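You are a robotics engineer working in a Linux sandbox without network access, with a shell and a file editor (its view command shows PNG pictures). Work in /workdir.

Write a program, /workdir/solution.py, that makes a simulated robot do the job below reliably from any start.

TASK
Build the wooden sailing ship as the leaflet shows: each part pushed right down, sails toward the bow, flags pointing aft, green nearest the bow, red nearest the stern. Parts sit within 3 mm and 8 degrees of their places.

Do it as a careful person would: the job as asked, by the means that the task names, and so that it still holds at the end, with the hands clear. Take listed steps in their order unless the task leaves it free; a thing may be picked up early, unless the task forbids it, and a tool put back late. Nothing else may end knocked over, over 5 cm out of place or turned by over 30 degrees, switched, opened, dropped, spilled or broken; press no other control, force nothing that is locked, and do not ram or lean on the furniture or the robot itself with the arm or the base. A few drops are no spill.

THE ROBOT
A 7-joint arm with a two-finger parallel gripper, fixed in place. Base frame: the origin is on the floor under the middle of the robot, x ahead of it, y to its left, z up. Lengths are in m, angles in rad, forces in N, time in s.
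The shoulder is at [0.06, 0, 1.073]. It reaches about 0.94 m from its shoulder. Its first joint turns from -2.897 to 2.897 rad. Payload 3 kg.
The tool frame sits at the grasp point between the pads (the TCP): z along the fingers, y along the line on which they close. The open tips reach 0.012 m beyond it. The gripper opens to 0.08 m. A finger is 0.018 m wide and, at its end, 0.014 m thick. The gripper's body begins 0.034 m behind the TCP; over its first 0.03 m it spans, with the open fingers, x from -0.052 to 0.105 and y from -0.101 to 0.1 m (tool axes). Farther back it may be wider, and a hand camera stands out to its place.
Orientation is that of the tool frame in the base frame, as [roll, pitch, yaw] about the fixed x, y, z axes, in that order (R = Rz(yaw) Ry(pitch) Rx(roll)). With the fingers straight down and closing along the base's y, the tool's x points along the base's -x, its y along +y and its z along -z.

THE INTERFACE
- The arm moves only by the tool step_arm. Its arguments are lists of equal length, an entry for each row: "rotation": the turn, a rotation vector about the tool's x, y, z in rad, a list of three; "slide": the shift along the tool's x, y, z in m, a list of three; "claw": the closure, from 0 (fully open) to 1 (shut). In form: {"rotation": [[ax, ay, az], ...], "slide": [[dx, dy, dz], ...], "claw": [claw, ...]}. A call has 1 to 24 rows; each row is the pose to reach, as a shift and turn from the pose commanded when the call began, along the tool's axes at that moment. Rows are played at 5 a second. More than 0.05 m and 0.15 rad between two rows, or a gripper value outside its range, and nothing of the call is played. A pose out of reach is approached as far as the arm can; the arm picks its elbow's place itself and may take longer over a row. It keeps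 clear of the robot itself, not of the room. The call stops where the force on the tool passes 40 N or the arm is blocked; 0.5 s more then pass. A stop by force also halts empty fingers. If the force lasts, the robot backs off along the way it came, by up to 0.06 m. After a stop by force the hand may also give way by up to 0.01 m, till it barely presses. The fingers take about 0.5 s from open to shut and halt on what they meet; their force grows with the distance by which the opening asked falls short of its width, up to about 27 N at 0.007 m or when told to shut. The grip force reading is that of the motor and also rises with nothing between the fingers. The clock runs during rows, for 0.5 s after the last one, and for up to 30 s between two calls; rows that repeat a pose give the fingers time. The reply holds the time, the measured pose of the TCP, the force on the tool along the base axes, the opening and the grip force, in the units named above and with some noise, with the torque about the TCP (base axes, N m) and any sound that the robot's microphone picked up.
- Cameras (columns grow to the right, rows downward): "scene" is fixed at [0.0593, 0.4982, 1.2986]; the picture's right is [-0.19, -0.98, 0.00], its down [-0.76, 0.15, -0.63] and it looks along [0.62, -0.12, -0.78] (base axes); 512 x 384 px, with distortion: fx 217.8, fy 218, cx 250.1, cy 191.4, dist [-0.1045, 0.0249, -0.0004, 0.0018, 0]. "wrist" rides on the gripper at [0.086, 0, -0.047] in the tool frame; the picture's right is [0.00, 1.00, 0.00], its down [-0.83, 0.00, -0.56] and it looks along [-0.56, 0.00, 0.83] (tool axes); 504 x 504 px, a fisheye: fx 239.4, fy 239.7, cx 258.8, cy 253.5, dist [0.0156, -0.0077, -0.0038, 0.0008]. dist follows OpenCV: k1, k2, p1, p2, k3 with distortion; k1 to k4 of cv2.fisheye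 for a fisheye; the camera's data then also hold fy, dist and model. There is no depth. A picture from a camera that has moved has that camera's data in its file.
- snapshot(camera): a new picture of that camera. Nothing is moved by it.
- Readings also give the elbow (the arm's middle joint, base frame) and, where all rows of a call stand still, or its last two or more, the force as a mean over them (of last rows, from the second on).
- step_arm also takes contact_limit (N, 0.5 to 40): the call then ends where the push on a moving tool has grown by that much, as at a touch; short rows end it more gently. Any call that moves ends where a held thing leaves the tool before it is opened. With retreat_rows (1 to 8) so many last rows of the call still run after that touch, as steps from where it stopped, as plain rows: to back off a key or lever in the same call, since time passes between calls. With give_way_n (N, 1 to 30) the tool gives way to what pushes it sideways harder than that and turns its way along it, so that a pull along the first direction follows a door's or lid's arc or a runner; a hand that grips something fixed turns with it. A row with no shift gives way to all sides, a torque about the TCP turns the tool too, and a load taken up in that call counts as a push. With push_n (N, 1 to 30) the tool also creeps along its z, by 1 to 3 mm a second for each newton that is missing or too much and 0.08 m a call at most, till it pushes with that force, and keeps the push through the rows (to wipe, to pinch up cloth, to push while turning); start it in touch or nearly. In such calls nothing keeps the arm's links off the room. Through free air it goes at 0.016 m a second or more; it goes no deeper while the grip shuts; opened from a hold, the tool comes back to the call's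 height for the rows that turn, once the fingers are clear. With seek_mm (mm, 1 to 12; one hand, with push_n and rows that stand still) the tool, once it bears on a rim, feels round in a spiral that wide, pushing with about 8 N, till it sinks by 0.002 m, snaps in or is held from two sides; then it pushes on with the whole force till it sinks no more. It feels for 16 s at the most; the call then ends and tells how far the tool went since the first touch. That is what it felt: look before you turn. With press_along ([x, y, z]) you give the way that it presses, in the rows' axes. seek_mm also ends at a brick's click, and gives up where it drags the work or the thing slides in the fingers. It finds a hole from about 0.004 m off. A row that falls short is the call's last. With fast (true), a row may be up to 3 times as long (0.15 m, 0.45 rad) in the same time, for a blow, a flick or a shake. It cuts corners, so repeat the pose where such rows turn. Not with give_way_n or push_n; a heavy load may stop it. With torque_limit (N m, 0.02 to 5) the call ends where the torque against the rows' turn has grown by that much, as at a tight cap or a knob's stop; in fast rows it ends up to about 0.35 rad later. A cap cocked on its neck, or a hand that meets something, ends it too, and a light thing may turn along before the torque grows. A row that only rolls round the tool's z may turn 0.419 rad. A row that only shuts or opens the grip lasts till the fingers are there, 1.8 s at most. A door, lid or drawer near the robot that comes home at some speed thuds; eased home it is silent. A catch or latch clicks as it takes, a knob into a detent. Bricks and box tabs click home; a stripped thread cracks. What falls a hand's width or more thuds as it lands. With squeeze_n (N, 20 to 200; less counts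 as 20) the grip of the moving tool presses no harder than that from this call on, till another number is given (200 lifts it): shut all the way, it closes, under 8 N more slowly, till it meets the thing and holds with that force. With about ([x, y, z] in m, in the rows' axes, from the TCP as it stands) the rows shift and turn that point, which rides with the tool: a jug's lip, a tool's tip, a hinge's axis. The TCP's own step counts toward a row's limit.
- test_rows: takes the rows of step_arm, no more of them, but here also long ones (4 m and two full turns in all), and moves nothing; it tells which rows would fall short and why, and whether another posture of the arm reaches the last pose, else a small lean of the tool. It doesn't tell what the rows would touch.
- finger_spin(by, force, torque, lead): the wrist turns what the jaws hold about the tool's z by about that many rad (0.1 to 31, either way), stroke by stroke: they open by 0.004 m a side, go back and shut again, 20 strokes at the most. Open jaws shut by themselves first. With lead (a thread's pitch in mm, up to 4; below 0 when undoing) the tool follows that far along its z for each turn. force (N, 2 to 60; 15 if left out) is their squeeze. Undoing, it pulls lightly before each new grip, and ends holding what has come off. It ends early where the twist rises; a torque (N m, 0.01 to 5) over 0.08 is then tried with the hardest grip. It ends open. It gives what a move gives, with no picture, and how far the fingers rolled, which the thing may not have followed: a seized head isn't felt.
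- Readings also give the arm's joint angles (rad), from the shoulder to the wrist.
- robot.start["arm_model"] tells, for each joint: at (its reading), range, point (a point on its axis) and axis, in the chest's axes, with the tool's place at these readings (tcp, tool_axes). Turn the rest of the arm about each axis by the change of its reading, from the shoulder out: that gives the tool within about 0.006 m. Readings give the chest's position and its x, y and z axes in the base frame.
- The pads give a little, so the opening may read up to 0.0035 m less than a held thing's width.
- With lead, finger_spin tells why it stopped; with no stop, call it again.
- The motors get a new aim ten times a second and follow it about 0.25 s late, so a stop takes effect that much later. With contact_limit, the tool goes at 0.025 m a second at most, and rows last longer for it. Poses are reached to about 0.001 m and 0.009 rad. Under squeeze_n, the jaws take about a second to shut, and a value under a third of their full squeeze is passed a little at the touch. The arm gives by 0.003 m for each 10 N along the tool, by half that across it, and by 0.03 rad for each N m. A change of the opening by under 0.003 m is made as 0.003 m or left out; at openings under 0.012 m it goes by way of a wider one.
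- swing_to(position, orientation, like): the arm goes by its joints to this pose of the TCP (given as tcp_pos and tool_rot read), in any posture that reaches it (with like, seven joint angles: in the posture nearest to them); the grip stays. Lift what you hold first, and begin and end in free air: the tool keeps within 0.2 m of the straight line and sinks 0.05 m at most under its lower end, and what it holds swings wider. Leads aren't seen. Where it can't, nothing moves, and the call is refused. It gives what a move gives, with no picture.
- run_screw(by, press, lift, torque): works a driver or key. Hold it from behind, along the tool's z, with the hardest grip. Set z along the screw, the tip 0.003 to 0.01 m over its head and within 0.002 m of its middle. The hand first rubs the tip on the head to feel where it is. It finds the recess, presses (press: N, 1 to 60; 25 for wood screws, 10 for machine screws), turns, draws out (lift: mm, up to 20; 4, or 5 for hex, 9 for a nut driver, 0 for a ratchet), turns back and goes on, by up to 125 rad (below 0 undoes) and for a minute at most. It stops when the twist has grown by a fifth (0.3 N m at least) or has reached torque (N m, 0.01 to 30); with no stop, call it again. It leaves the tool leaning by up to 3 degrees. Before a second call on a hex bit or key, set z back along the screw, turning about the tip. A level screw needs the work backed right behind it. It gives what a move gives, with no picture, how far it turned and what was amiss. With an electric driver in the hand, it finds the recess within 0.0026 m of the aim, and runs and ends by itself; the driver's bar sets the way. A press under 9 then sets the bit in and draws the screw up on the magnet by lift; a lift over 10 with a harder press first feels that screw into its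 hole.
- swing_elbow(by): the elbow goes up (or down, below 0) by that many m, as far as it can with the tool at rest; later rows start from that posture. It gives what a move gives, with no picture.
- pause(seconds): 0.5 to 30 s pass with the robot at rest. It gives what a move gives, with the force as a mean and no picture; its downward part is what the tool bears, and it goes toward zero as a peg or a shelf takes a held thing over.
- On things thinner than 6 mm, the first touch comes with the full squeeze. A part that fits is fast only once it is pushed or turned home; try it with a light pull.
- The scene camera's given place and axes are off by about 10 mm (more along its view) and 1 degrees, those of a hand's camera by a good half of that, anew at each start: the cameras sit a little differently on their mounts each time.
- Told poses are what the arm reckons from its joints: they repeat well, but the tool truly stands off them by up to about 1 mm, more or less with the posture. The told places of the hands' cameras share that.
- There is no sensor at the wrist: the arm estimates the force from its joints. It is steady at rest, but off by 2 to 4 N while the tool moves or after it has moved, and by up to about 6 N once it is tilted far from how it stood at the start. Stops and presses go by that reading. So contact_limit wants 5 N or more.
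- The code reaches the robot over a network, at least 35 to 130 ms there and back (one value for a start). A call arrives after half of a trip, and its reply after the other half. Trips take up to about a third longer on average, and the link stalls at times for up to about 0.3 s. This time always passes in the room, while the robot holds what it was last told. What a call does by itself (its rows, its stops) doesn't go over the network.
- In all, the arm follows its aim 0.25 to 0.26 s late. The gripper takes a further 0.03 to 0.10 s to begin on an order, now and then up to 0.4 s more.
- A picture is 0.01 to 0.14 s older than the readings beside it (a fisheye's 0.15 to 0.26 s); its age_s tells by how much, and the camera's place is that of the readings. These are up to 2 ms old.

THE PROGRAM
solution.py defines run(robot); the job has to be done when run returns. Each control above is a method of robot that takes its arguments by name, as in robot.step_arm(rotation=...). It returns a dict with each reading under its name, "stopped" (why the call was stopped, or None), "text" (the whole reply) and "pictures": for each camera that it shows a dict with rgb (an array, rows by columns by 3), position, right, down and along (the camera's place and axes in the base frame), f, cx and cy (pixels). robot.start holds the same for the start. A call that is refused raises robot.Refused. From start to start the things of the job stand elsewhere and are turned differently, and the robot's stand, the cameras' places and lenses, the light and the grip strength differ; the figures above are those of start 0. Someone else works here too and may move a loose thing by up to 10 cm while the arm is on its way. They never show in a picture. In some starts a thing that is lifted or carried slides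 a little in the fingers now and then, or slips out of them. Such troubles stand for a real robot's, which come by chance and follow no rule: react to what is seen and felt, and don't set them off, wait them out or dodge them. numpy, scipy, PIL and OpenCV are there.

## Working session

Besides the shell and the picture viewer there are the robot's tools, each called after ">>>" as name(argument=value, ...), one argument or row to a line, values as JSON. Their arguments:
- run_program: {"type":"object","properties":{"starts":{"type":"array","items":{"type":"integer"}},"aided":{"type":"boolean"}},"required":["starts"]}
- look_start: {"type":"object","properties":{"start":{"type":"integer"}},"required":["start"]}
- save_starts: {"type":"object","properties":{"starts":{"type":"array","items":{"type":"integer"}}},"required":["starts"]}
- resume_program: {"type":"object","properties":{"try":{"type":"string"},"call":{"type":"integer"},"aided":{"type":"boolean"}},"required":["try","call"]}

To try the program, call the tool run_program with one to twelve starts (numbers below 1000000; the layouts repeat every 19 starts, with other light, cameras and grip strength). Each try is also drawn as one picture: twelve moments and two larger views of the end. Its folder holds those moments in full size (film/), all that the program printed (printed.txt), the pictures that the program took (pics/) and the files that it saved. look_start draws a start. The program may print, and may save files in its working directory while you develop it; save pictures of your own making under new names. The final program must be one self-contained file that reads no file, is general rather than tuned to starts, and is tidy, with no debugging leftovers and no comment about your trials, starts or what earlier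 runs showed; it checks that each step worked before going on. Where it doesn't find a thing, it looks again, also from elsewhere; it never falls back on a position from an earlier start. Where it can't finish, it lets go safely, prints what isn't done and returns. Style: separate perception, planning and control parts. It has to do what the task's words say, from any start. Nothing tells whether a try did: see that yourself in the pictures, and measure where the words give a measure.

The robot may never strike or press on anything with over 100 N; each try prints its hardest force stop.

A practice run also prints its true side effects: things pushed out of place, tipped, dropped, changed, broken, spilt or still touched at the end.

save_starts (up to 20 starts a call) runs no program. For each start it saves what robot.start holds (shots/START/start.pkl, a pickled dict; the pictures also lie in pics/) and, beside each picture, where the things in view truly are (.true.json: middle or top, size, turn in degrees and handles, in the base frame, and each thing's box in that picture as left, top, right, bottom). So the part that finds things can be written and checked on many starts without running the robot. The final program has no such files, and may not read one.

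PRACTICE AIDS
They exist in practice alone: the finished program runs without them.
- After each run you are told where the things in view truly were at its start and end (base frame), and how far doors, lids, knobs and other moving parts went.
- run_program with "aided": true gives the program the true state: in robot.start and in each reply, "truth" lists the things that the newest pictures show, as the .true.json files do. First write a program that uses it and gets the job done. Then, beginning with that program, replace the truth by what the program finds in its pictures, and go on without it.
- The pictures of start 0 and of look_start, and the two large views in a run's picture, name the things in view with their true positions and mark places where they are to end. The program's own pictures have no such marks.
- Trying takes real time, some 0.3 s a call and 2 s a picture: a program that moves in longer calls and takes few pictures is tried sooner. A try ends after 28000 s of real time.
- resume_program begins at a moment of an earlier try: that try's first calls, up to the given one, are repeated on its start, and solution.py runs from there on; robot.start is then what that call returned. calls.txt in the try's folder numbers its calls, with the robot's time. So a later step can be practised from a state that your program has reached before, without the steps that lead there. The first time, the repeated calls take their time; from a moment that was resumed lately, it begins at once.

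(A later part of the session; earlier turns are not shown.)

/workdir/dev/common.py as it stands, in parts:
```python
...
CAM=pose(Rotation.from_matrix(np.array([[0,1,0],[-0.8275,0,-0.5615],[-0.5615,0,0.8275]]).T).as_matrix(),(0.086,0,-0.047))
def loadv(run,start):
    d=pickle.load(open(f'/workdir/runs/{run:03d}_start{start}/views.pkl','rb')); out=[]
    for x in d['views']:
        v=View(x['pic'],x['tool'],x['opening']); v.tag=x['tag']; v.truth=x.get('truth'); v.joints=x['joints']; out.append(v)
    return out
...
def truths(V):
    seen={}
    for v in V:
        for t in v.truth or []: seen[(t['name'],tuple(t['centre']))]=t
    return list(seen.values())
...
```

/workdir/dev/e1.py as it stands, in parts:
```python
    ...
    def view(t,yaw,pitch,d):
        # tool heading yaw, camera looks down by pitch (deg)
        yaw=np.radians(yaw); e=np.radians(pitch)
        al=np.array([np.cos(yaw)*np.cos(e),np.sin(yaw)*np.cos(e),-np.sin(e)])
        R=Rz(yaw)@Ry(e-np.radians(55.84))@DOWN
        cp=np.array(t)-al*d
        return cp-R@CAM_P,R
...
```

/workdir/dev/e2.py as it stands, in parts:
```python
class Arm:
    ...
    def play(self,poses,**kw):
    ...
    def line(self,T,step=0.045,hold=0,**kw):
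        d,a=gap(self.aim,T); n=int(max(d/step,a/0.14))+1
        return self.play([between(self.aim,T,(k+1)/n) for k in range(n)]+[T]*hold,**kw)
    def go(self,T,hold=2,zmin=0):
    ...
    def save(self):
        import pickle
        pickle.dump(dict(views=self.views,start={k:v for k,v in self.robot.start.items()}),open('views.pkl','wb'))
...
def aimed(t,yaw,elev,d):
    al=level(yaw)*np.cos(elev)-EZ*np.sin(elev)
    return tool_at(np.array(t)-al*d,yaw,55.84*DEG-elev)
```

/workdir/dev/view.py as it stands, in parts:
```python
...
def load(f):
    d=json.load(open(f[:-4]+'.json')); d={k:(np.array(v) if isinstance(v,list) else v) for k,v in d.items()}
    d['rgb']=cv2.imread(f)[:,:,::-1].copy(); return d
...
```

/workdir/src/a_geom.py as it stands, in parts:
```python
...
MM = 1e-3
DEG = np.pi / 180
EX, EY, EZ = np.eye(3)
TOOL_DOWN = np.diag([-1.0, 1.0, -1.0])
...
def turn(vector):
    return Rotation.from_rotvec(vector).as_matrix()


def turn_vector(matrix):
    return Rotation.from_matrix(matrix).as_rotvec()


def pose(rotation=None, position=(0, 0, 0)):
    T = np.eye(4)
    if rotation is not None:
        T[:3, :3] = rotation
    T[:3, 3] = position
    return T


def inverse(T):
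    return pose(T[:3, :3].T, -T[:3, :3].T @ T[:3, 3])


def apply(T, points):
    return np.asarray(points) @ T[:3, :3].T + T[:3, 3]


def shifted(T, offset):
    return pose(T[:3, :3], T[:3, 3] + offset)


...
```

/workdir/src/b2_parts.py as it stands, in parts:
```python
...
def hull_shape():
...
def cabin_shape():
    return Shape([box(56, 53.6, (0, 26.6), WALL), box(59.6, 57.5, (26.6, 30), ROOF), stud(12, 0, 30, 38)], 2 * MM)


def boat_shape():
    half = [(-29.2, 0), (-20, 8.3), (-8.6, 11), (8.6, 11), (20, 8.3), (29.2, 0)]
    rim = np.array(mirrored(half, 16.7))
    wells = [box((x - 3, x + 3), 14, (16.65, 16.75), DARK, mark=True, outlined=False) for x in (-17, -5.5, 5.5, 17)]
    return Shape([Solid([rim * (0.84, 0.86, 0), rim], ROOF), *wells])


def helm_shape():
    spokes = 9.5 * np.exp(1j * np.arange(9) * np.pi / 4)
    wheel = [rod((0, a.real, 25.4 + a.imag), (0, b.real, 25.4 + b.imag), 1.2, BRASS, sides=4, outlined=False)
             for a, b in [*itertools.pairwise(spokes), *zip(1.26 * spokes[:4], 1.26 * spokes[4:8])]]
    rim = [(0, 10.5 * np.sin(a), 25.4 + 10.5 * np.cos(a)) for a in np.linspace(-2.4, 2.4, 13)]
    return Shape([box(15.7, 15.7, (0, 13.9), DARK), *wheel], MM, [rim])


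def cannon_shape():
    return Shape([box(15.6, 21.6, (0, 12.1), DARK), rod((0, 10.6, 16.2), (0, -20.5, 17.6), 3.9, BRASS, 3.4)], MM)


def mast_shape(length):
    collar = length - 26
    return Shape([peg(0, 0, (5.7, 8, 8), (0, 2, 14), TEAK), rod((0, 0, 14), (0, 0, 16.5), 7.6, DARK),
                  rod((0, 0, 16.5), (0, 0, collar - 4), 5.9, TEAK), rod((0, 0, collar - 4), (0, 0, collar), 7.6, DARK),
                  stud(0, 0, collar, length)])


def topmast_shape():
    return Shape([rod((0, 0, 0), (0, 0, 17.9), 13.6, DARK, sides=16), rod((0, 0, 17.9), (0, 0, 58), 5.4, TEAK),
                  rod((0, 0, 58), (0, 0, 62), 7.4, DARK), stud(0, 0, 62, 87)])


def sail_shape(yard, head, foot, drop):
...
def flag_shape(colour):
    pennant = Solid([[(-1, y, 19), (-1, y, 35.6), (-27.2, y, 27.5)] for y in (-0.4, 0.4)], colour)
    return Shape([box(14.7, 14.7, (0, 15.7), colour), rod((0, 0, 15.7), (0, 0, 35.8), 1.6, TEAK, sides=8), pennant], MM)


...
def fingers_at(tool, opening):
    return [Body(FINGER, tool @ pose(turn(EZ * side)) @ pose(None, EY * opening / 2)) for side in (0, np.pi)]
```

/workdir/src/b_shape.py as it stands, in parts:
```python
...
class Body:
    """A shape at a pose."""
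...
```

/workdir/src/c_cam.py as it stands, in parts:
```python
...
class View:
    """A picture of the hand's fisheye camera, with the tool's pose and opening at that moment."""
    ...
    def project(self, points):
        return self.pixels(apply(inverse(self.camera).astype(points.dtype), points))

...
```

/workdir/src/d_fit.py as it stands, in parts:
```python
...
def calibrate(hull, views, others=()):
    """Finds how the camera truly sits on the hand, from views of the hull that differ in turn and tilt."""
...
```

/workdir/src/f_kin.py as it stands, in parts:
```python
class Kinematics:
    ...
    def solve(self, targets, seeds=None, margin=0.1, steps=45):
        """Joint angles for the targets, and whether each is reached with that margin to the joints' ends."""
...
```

View /workdir/tmp/a.png

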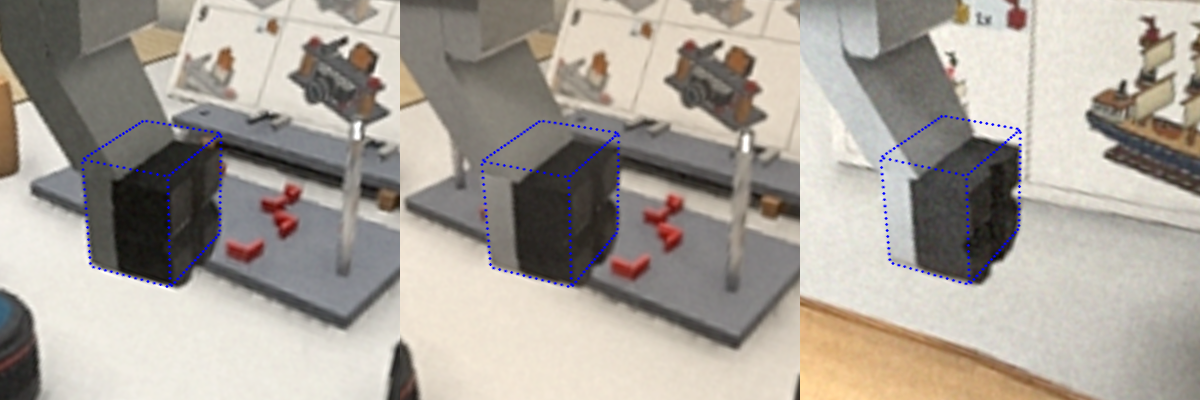

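```bash
cd /workdir
cat > dev/e5.py <<'E'
def upright(x,y,yaw,z=0.74): return pose(turn(EZ*yaw*DEG),(x,y,z))
def show(T): return str((T[:3,3]*1e3).round(1))+str((turn_vector(T[:3,:3])/DEG).round(1))
def run(robot):
    np.set_printoptions(suppress=True)
    a=Arm(robot); a.mounts=[]
    hull=Body(hull_shape(),upright(0.6476,0.1789,-90.15)); C=[]
    for yaw,el,s in [(-90,65,-0.03),(0,56,-0.03),(0,80,0.05),(90,65,-0.05),(180,55,0)]:
        a.go(aimed(apply(hull.pose,[s,0,0.07]),yaw*DEG,el*DEG,0.19)); C.append(a.look('calib'))
    print(calibrate(hull,C),show(View.mount_error))
    M=CAM@pose(); M[:3,3]=np.mean([(inverse(v.tool)@v.told)[:3,3] for v in C],0)
    def look(tag):
        v=a.look(tag); v.tool=v.told@inverse(M); v.hand=fingers_at(v.tool,v.opening)+[Body(PALM_FRONT,v.tool)]; return v
    def P(x,y,yaw,z=0.74,off=(0,0,0)): return upright(x,y,yaw,z)@pose(None,np.array(off)*MM)
    def S(x,y,z,yaw=0): return pose(turn(EZ*yaw*DEG),np.array([x,y,z])*MM)
    jobs=[('cabin',cabin_shape(),P(.465,.342,171),S(-154,0,70),(0,0,22),0,58,8),
      ('boat',boat_shape(),P(.569,.372,81),S(-48,0,70),(0,0,13),0,22,8),
      ('helm',helm_shape(),P(.438,.036,-22),S(-142,0,100),(0,0,13),90,16,8),
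      ('cannon',cannon_shape(),P(.541,.16,44,off=(0,5,0)),S(52,-24,70),(0,0,13),90,16,8),
      ('mast',mast_shape(112),P(.629,.492,-90,.747),S(100,0,56),(0,0,99),0,8,14),
      ('sail',sail_shape(63.8,55,61.8,38.2),LS,S(100,0,142),(-5,0,6),0,18,26),
      ('topmast',topmast_shape(),P(.562,.227,-132),S(100,0,154),(0,0,75),0,8,14),
      ('ssail',sail_shape(47.8,40.3,45.4,29.3),P(.509,-.14,-93,.7889,(-3.5,0,0)),S(100,0,216),(-5,0,6),0,18,25),
      ('flag',flag_shape(RED),P(.463,.123,145,off=(9.8,0,0)),S(100,0,228),(0,0,13),0,15,13)]
    placed=[]; SAFE=1.03
    for name,shape,T0,seat,g,gy,w,depth in jobs:
        b=Body(shape,T0); best=None
        for flip in (0,180):
            G=pose(turn(EZ*(gy+flip)*DEG)@TOOL_DOWN,np.array(g)*MM)
            q,ok=a.kin.solve([T0@G,hull.pose@seat@G]); c=np.abs(q[:,6]+0.8).max()+10*(~ok).sum()
            if best is None or c<best[0]: best=c,G
        G=best[1]; W=T0@G; a.claw=0
        vs=[]
        for dyaw in (35,-35):
            a.go(pose(turn(EZ*dyaw*DEG)@W[:3,:3],[*W[:2,3],max(W[2,3]+0.06,0.9)]) ,0); vs.append(look(name))
        a.line(shifted(W,EZ*0.06),hold=1); vs.append(look(name))
        flat=[.005,.005,.0005,.005,.005,.2]
        s=fit(b,vs,reaches=(8,5,3,2),spread=flat); W=b.pose@G
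        a.claw=1-min(80,w+16)/80; a.line(shifted(W,EZ*0.02)); a.line(W,step=0.01,hold=1); v=look(name); s2=fit(b,vs+[v],reaches=(2,2),spread=flat)
        H0=inverse(v.tool)@b.pose
        a.claw=1; a.play([a.aim]*4); f0=a.force; o=a.opening
        a.line(shifted(a.aim,EZ*0.03),step=0.01); a.line(pose(a.aim[:3,:3],[*a.aim[:2,3],SAFE]),hold=1)
        v=look(name+'_held'); h=Body(shape,v.tool@H0); s3=fit(h,[v],spread=[.001,.001,.001,.02,.02,.02],axes=v.tool[:3,:3]); H=inverse(v.tool)@h.pose
        print(name,'fit %.2f %.2f %.2f'%(s,s2,s3),'open',o,a.opening,a.reply['gripper_force'],f0,'planned',show(H0@G),'held',show(H@G))
        goal=hull.pose@seat@inverse(H)
        a.go(pose(goal[:3,:3],[*goal[:2,3],SAFE]),0); a.line(shifted(goal,EZ*(depth+35)*MM),hold=1); v1=look(name+'_place')
        a.line(shifted(goal,EZ*(depth+4)*MM),step=0.02,hold=2); v=look(name+'_place')
        h.pose=v.tool@H; s3=fit(h,[v],spread=[.001,.001,.001,.02,.02,.02],axes=v.tool[:3,:3]); H2=inverse(v.tool)@h.pose
        old=hull.pose; s=fit(hull,[v],placed+[h],spread=[.003,.003,.001,.003,.003,.02])
        print('   hull %.2f'%s,show(inverse(old)@hull.pose),'held %.2f'%s3,show(H2@G))
        goal=hull.pose@seat@inverse(H2); off=v.tool@inverse(a.tool)
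        want=shifted(goal,EZ*(depth+4)*MM)
        for k in range(2):
            cur=off@a.tool; a.play([want@inverse(cur)@a.aim]*2)
        def rep(tag): print('   ',tag,show(inverse(hull.pose@seat)@off@a.tool@H2),a.force,a.reply['stopped'],a.reply['text'].split('\n')[0] if 'sound' not in a.reply['text'] else [l for l in a.reply['text'].split('\n') if 'sound' in l])
        rep('above')
        a.line(shifted(a.aim,-EZ*(depth+5)*MM),step=0.004,contact_limit=8); rep('8N')
        a.line(shifted(a.aim,-EZ*8*MM),step=0.002,contact_limit=12); rep('+12N')
        a.play([a.aim]*6,push_n=25); rep('push')
        if name=='cabin': print(a.reply['text'])
        a.aim=a.tool; a.claw=1-min(80,w+10)/80; a.play([a.aim]*3); a.line(shifted(a.aim,EZ*0.05),step=0.02,hold=1); v=look(name+'_done')
        fit(hull,[v],placed,spread=[.003,.003,.001,.003,.003,.02]); b.pose=hull.pose@seat; s=fit(b,[v],placed,spread=[.001,.001,.003,.02,.02,.05]); print('    done %.2f'%s,show(inverse(hull.pose@seat)@b.pose),show(hull.pose))
        placed.append(b); a.line(pose(a.aim[:3,:3],[*a.aim[:2,3],SAFE]))
    a.save()
E
cd dev; python3 -c "
from common import *
for t in truths(loadv(8,3)):
    if 'sail' in t['name']: print(t)"
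```

```text
{'name': 'large sail', 'centre': [0.468, 0.604, 0.747], 'size': [0.041, 0.128, 0.053], 'yaw': 83.0, 'tilt': 51, 'foot_top_z': [0.715, 0.78]}
{'name': 'small sail', 'centre': [0.448, -0.064, 0.748], 'size': [0.041, 0.096, 0.043], 'yaw': 115.0, 'tilt': 43, 'foot_top_z': [0.718, 0.778]}
{'name': 'large sail', 'centre': [0.447, 0.524, 0.757], 'size': [0.041, 0.128, 0.053], 'yaw': -94.0, 'tilt': 44, 'foot_top_z': [0.718, 0.797]}
{'name': 'small sail', 'centre': [0.509, -0.14, 0.779], 'size': [0.041, 0.096, 0.043], 'yaw': -93.0, 'tilt': 0, 'foot_top_z': [0.758, 0.801]}
```

```bash
cd /workdir/dev; python3 -c "
from common import *
V=loadv(8,3); View.mount_error=pickle.load(open('cal.pkl','rb'))['8_3'][1]
v=V[15]; x,y=np.meshgrid(np.arange(.3,.7,.001),np.arange(.3,.7,.001)); P=np.stack([x,y,0*x+.811],-1).reshape(-1,3)
p=P[np.linalg.norm(v.project(P)-(209,163),axis=1).argmin()]; print(p)
for yaw in (-90,-100,-80):
  b=Body(sail_shape(63.8,55,61.8,38.2),upright(p[0],p[1],yaw,0.7989)); print(fit(b,V[3:24],reaches=(6,4,3,2)),show(b.pose))
"
```

```text
[0.504 0.434 0.811]
0.8384052889553155 [504.03 434.63 798.46] [ 2.000e-02 -2.600e-01 -9.008e+01]
0.6159783161538559 [504.18 434.15 798.65] [  2.7   -1.48 -92.68]
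0.7361902715710634 [503.97 434.23 798.89] [ -0.99  -0.32 -89.25]
```

```bash
cd /workdir; sed -i 's/,LS,/,P(.504,.4346,-90,.7989),/' dev/e5.py; cat src/{a_geom,b_shape,b2_parts,c_cam,d_fit,f_kin}.py dev/e2.py dev/e5.py > solution.py
```

```text
(no output)
```

>>> run_program(
  starts=[3],
)

```text
start 3: the program ran to its end; ended at 319 s after 256 calls; force stops 3, the hardest at 50 N; side effects: none; picture: runs/010_start3/film.png
truly, at the start (base frame, m): ship hull middle [0.649, 0.155, 0.791], turned -90.0 degrees; ship cabin middle [0.465, 0.342, 0.759], turned 171.0 degrees; ship helm middle [0.438, 0.036, 0.759], turned -22.0 degrees; lifeboat middle [0.569, 0.372, 0.748], turned 81.0 degrees; model cannon middle [0.401, 0.316, 0.751], turned -24.0 degrees; model cannon middle [0.541, 0.16, 0.751], turned 44.0 degrees; short mast middle [0.629, 0.492, 0.803], turned -90.0 degrees; large sail middle [0.468, 0.604, 0.747], turned 83.0 degrees; topmast middle [0.562, 0.227, 0.783], turned -132.0 degrees; small sail middle [0.448, -0.064, 0.748], turned 115.0 degrees; red flag middle [0.463, 0.123, 0.758], turned 145.0 degrees; long mast middle [0.629, 0.542, 0.813], turned -90.0 degrees; large sail middle [0.447, 0.524, 0.757], turned -94.0 degrees; topmast middle [0.707, -0.185, 0.783], turned 172.0 degrees; small sail middle [0.509, -0.14, 0.779], turned -93.0 degrees; yellow flag middle [0.515, 0.095, 0.758], turned 144.0 degrees
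truly, at the end (base frame, m): ship hull middle [0.639, 0.164, 0.791], turned -97.0 degrees; ship cabin middle [0.662, 0.341, 0.829], turned -97.0 degrees; ship helm middle [0.647, 0.322, 0.859], turned -92.0 degrees; lifeboat middle [0.569, 0.372, 0.748], turned 81.0 degrees; model cannon middle [0.401, 0.316, 0.751], turned -24.0 degrees; model cannon middle [0.544, 0.161, 0.751], turned 44.0 degrees; short mast middle [0.648, 0.155, 0.818], turned -8.0 degrees; large sail middle [0.468, 0.604, 0.747], turned 83.0 degrees; topmast middle [0.63, 0.175, 0.82], turned 169.0 degrees; small sail middle [0.448, -0.064, 0.748], turned 115.0 degrees; red flag middle [0.627, 0.111, 0.83], turned 115.0 degrees; long mast middle [0.629, 0.541, 0.813], turned -90.0 degrees; large sail middle [0.447, 0.526, 0.757], turned -94.0 degrees; topmast middle [0.707, -0.185, 0.783], turned 172.0 degrees; small sail middle [0.587, 0.11, 0.819], turned 168.0 degrees; yellow flag middle [0.515, 0.095, 0.758], turned 144.0 degrees
e time_s: 219.7
    +12N [-0.5  0.3 -8.8][ 0.1 -0.1  0.4] [0.7 0.  1.7] None time_s: 221.2
SHORT 0.0147 0.017 None [-0.445  0.522  0.651  2.051 -0.543  0.782 -0.983]
    push [ -1.3   0.4 -23.4][ 0.8 -0.5  0.4] [-4.5  2.5 21.8] None time_s: 223.1
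SHORT 0.0107 0.013 None [-0.487  0.442  0.7    2.047 -0.459  0.857 -1.047]
    done 0.08 [-0.4  0.4  1. ][-0.7  0.   3.1] [638.  197.7 738.1][  0.2   0.6 -93.8]
topmast fit 0.80 0.80 0.74 open 0.0074 0.0074 41.9 [-0.6 -0.4  1.8] planned [ 0.1 -1.2  0.7][0.3 0.4 0.8] held [0.2 0.2 0.6][0.2 0.2 0.7]
   hull 0.37 [ 1.2  4.6 -1.6][ 0.   0.  -1.7] held 0.82 [0.4 0.2 0.4][ 0.3 -0.   0.3]
    above [ 0.1 -0.5 18.1][-0.3 -0.  -0.2] [ 0.3 -1.1  2.4] None time_s: 247.1
    8N [ 0.3  0.  -0.6][-0.3 -0.  -0.2] [ 0.  -0.3  1. ] None time_s: 248.7
    +12N [ 0.5  0.2 -9.1][-0.3 -0.  -0.2] [-0.1 -1.4  1.3] None time_s: 250.3
SHORT 0.0327 0.009 None [-0.454  0.368  0.637  2.072 -0.286  0.803 -1.122]
    push [  0.4  -0.2 -41.8][-0.3 -0.  -0.2] [-0.1  0.7  1.6] None time_s: 252.0
    done 0.26 [-0.9 -1.7 -0.4][-1.1  0.2  1.4] [642.4 194.2 735.5][  0.3   0.6 -96.1]
ssail fit 0.79 0.78 0.85 open 0.0178 0.0178 42.0 [ 0.6 -0.3  0.7] planned [-1.2  0.7  0.5][-0.3 -0.4  0.3] held [-1.4  0.3  0.6][-0.3 -0.1  0.2]
   hull 0.37 [ 1.8  0.  -1.9][ 0.   0.  -0.2] held 0.82 [-1.5  0.2  0.7][-0.3  0.1  0.2]
    above [-0.9  0.4 28.8][0.1 0.2 0.2] [-1.2  0.1  1.2] None time_s: 276.6
    8N [-0.6  0.3 -0.7][0.1 0.1 0.2] [-0.2  0.6  1.4] None time_s: 278.8
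    +12N [-0.8  0.4 -9.1][0.1 0.2 0.2] [ 0.3 -0.9  2. ] None time_s: 280.4
SHORT 0.0313 0.007 None [-0.531  0.398  0.714  2.091 -0.354  0.768 -1.07 ]
    push [ -1.1   0.7 -40.6][0.1 0.1 0.2] [ 0.7 -0.2  1. ] None time_s: 282.2
    done 0.22 [0.3 0.2 0.3][-0.2 -0.8  0.9] [642.9 192.8 734.1][  0.4   0.8 -96.4]
flag fit 0.83 0.84 0.87 open 0.0146 0.0146 42.0 [ 1.4 -0.9  1.6] planned [-0.3  0.5 -0.2][0.3 0.1 0.2] held [-0.1  0.  -0.7][0.3 1.1 0.1]
   hull 0.36 [ 1.2 -0.3  1.4][-0.   0.1 -0.1] held 0.82 [ 1.7  0.3 -1.4][-0.3  1.8  0.5]
    above [ 0.2  0.2 17.2][ 0.1 -0.4 -0.2] [-0.7 -0.5 -0.3] None time_s: 310.4
    8N [-0.2 -0.1 -0.8][ 0.1 -0.4 -0.2] [-0.4 -0.7  0.9] None time_s: 312.1
    +12N [-0.1 -0.1 -9.4][ 0.1 -0.4 -0.2] [-0.3 -0.9  1.5] None time_s: 313.7
SHORT 0.0324 0.003 None [-0.38   0.311  0.546  2.1   -0.182  0.768 -1.189]
    push [ -0.5   0.3 -41.2][ 0.1 -0.4 -0.2] [-1.1 -0.5  2.6] None time_s: 315.4
    done 0.27 [0.3 0.1 1.2][-0.1 -0.4  3.1] [641.9 189.9 736.5][  0.6   0.9 -96.8]
```

```bash
cd /workdir; cat $(ls -d runs/* | tail -1)/printed.txt | head -70
```

```text
0.8994391569933896 [-1.  -0.5 -1.6][-0.3 -0.  -0.5]
SHORT 0.0072 0.047 None [ 0.372  0.548  0.278  2.264 -0.382  0.332  1.126]
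SHORT 0.0069 0.047 None [ 0.36   0.492  0.309  2.257 -0.339  0.44   1.108]
cabin fit 0.80 0.74 0.78 open 0.057 0.057 41.8 [-4.4 -3.8 16.4] planned [ 0.4 -1.9  6.8][2.6 0.9 0.4] held [-0.2 -0.   6.6][2.4 0.4 0.4]
   hull 0.93 [-0.2 -0.4  0.1][ 0.   0.1 -0. ] held 0.80 [-0.1  0.   6.6][2.1 0.6 0.3]
    above [-0.5  0.3 12.7][-0.1 -0.  -0.2] [ 0.1 -1.1  0.2] None time_s: 42.8
    8N [-0.2  0.1 -0.3][-0.1 -0.  -0.2] [-1.   0.2  2.4] None time_s: 44.2
SHORT 0.0084 0.009 stopped in row 5: the force on the tool changed by as much as was asked; the commanded pose now lies on the row's line, as far along as the tool got [ 0.145  0.75   0.424  1.655 -0.346  0.845 -0.862]
    +12N [-0.2 -0.  -0.3][-0.1 -0.  -0.2] [-1.5  0.   2. ] stopped in row 5: the force on the tool changed by as much as was asked; the commanded pose now lies on the row's line, as far along as the tool got time_s: 45.9
    push [-0.2  0.2 -0.3][-0.1 -0.1 -0.2] [-7.  -2.9 24.3] None time_s: 47.7
time_s: 47.7
tcp_pos: [0.6491, 0.3332, 0.8383]
tool_rot: [3.101, 0.009, -1.571]
force: [-7.0, -2.9, 24.3]
mean force: [-6.48, -2.73, 21.02]
moment: [-0.21, 0.13, 0.06]
gripper_width: 0.057
gripper_force: 42.3
joint angles: [0.147, 0.752, 0.422, 1.651, -0.347, 0.846, -0.864]
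elbow: [0.323, 0.0729, 1.2521]
joints allow a turn about the tool's z of: [3.491, -3.142]
chest position: [-0.0005, -0.0003, 1.0731]
chest axes: [[1.0, 0.0, 0.0006], [0.0, 1.0, 0.0003], [-0.0006, -0.0003, 1.0]]
SHORT 0.0123 0.002 None [ 0.129  0.684  0.445  1.662 -0.318  0.902 -0.878]
    done 0.72 [-0.3 -0.3 -0.4][-0.   0.  -0.1] [647.4 179.2 740. ][ -0.1   0.2 -90.2]
SHORT 0.0316 0.02 stopped in row 1: the force on the tool passed its limit at 40 N (the readings are from after the stop); the commanded pose is now the measured one [ 0.276  0.682  0.368  1.881 -0.405  0.635 -0.518]
SHORT 0.0467 0.118 stopped in row 5: the force on the tool passed its limit at 47 N (the readings are from after the stop); the commanded pose is now the measured one [ 0.36   0.681  0.284  1.892 -0.499  0.557 -0.419]
boat fit 0.74 0.76 0.24 open 0.0 0.0 32.6 [-3.1 -0.9  5.8] planned [ 9.2  9.9 44.8][-6.4  0.4  0.5] held [ 9.2  8.6 44.2][-6.5 -0.   0.1]
SHORT 0.0082 0.032 None [0.316 0.358 0.049 1.681 0.035 1.227 1.66 ]
SHORT 0.0077 0.031 None [0.325 0.36  0.01  1.676 0.058 1.241 1.888]
   hull 0.17 [-0.5 -0.9  2.3][ 0.   0.2 -0.1] held 0.06 [ 9.7 10.1 44.8][-6.2  0.1 -0.8]
    above [ 0.1  0.2 12.2][0.1 0.1 0.1] [ 0.1 -0.7  0.6] None time_s: 78.1
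    8N [-0.1  0.3 -1. ][0.1 0.1 0.1] [-0.4 -1.1  1.7] None time_s: 79.5
    +12N [-0.3  0.4 -9.1][0.1 0.1 0.1] [0.1 0.4 1.2] None time_s: 81.0
SHORT 0.032 0.009 None [0.351 0.59  0.002 1.866 0.058 0.784 1.897]
    push [  0.   -2.1 -40.2][0.3 0.1 0.1] [-1.7 -2.3  8. ] None time_s: 82.8
    done 0.09 [0.7 1.2 1.8][-0.1  0.2  0.8] [645.3 182.4 743.7][  0.2   0.4 -90.6]
helm fit 0.82 0.81 0.65 open 0.0154 0.0154 42.2 [ 1.7 -1.2  3.8] planned [-0.8 -2.  -0.9][-0.1 -0.5 -0.3] held [-1.5 -1.1 -1.8][ 0.4 -2.  -0.5]
   hull 0.28 [ 1.2 -1.6 -1. ][ 0.   0.2 -1.2] held 0.86 [-0.8 -0.8 -2.2][ 0.3 -1.7 -0.6]
    above [ 0.  -0.1 12.8][0.1 0.1 0.1] [ 0.  -0.4  0.9] None time_s: 114.1
    8N [ 0.5 -0.5 -0.6][0.  0.1 0.2] [-3.1 -0.4  2.7] None time_s: 115.4
SHORT 0.0035 0.001 stopped in row 5: the force on the tool changed by as much as was asked; the commanded pose now lies on the row's line, as far along as the tool got [ 0.269  0.668  0.258  1.707 -0.18   0.81   0.639]
    +12N [-0.  -0.2 -1.8][0.1 0.1 0.1] [-4.3  1.1  3. ] stopped in row 5: the force on the tool changed by as much as was asked; the commanded pose now lies on the row's line, as far along as the tool got time_s: 117.3
    push [-0.2 -0.7 -2.6][ 0.4 -0.4  0.1] [-12.2  -3.7  24.2] None time_s: 119.1
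SHORT 0.012 0.008 None [ 0.264  0.604  0.267  1.705 -0.161  0.873  0.63 ]
    done 0.38 [-0.4 -0.4  0.3][0.  1.3 2.4] [643.5 180.6 741.5][  0.4   0.5 -92.2]
SHORT 0.0169 0.081 None [-0.14   0.531  0.367  2.347 -0.614  0.264 -1.567]
SHORT 0.0024 0.004 stopped in row 1: the force on the tool passed its limit at 50 N (the readings are from after the stop); the commanded pose is now the measured one [-0.143  0.52   0.372  2.353 -0.613  0.267 -1.573]
cannon fit 0.74 0.69 0.16 open 0.0 0.0 32.7 [-7.7 -2.  20.4] planned [-0.7  4.2 16.3][-4.5 -0.8  0.3] held [-0.4  3.6 16.7][-4.7 -0.5  0.5]
   hull 0.27 [-5.2 -0.9 -1.4][-0.1  0.2 -0.5] held 0.02 [-0.2  2.8 17.1][-4.5 -0.4  0.4]
    above [ 0.3  0.6 12.4][ 0.  -0.4  0.1] [ 0.4 -1.3  0.6] None time_s: 152.7
    8N [-0.3  0.1 -0.5][ 0.  -0.3  0.2] [0.2 0.1 1.5] None time_s: 154.1
    +12N [ 0.3  0.3 -8.9][ 0.  -0.3  0.2] [-0.1 -1.3  0.8] None time_s: 155.7
    push [ 0.2  0.5 -9.4][0.  0.1 0.4] [-8.2 -1.4 23.9] None time_s: 157.5
SHORT 0.0106 0.0 None [-0.335  0.454  0.586  2.101 -0.463  0.735  0.597]
    done 0.19 [-0.6  0.3  1.9][ 1.2 -0.1 -2.3] [642.8 188.  740.4][  0.3   0.6 -93.4]
mast fit 0.71 0.62 0.77 open 0.0074 0.0074 42.1 [-0.4 -0.2  3.6] planned [ 0.3  0.6 -1.5][-0.2 -0.3 -3.7] held [ 2.5  0.1 -2.6][ 0.  -1.4 -3. ]
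   hull 0.13 [-4.5 -2.5 -0.2][-0.  -0.   0.4] held 0.79 [ 3.   0.2 -3.1][ 0.2 -1.4 -2.7]
    above [ 0.5  0.4 17.4][ 0.3 -0.3 -0.1] [0.9 0.6 1.8] None time_s: 186.4
SHORT 0.0175 0.01 stopped in row 2: the force on the tool changed by as much as was asked; the commanded pose now lies on the row's line, as far along as the tool got [-0.597  0.464  0.794  2.059 -0.48   0.813 -0.983]
    8N [ 0.4  0.6 15.9][ 0.3 -0.3 -0.1] [-0.3  0.8  1.5] stopped in row 2: the force on the tool changed by as much as was asked; the commanded pose now lies on the row's line, as far along as the tool got time_s: 187.5
SHORT 0.0082 0.0 stopped in row 5: the force on the tool changed by as much as was asked; the commanded pose now lies on the row's line, as far along as the tool got [-0.593  0.466  0.791  2.056 -0.482  0.815 -0.983]
    +12N [ 0.1  1.5 16. ][ 0.3 -0.3 -0.1] [-0.1  0.5  1. ] stopped in row 5: the force on the tool changed by as much as was asked; the commanded pose now lies on the row's line, as far along as the tool got time_s: 189.2
    push [-0.   2.3 15.6][ 0.4 -0.4 -0.1] [-1.8 -0.8 23.1] None time_s: 191.0
SHORT 0.0112 0.01 None [-0.635  0.391  0.841  2.046 -0.394  0.878 -1.04 ]
    done 0.18 [ 1.1 -0.  -1.4][-0.5 -0.8  0. ] [640.2 193.4 738.8][  0.2   0.6 -93.6]
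sail fit 0.89 0.83 0.28 open 0.0176 0.0175 42.4 [ 0.8 -0.9  2.1] planned [-0.5 -1.  -1.1][-0.2  0.2  0.1] held [-0.1 -1.3 -1. ][-0.4 -2.8 -0.6]
   hull 0.20 [-2.6 -5.2 -0.1][-0.  -0.   0.8] held 0.37 [ 0.1 -1.4 -0.5][ 2.1 -4.   0.7]
    above [-0.   0.1 29.7][ 0.1 -0.1  0.4] [ 0.1 -0.2  0.9] None time_s: 217.5
    8N [-0.2  0.  -1. ][ 0.1 -0.1  0.4] [-0.3  0.3  1.2] None time_s: 219.7
```

```bash
cd /workdir
cat src/{a_geom,b_shape,b2_parts,c_cam,f_kin}.py dev/e2.py dev/e3.py > solution.py
```

```text
(no output)
```

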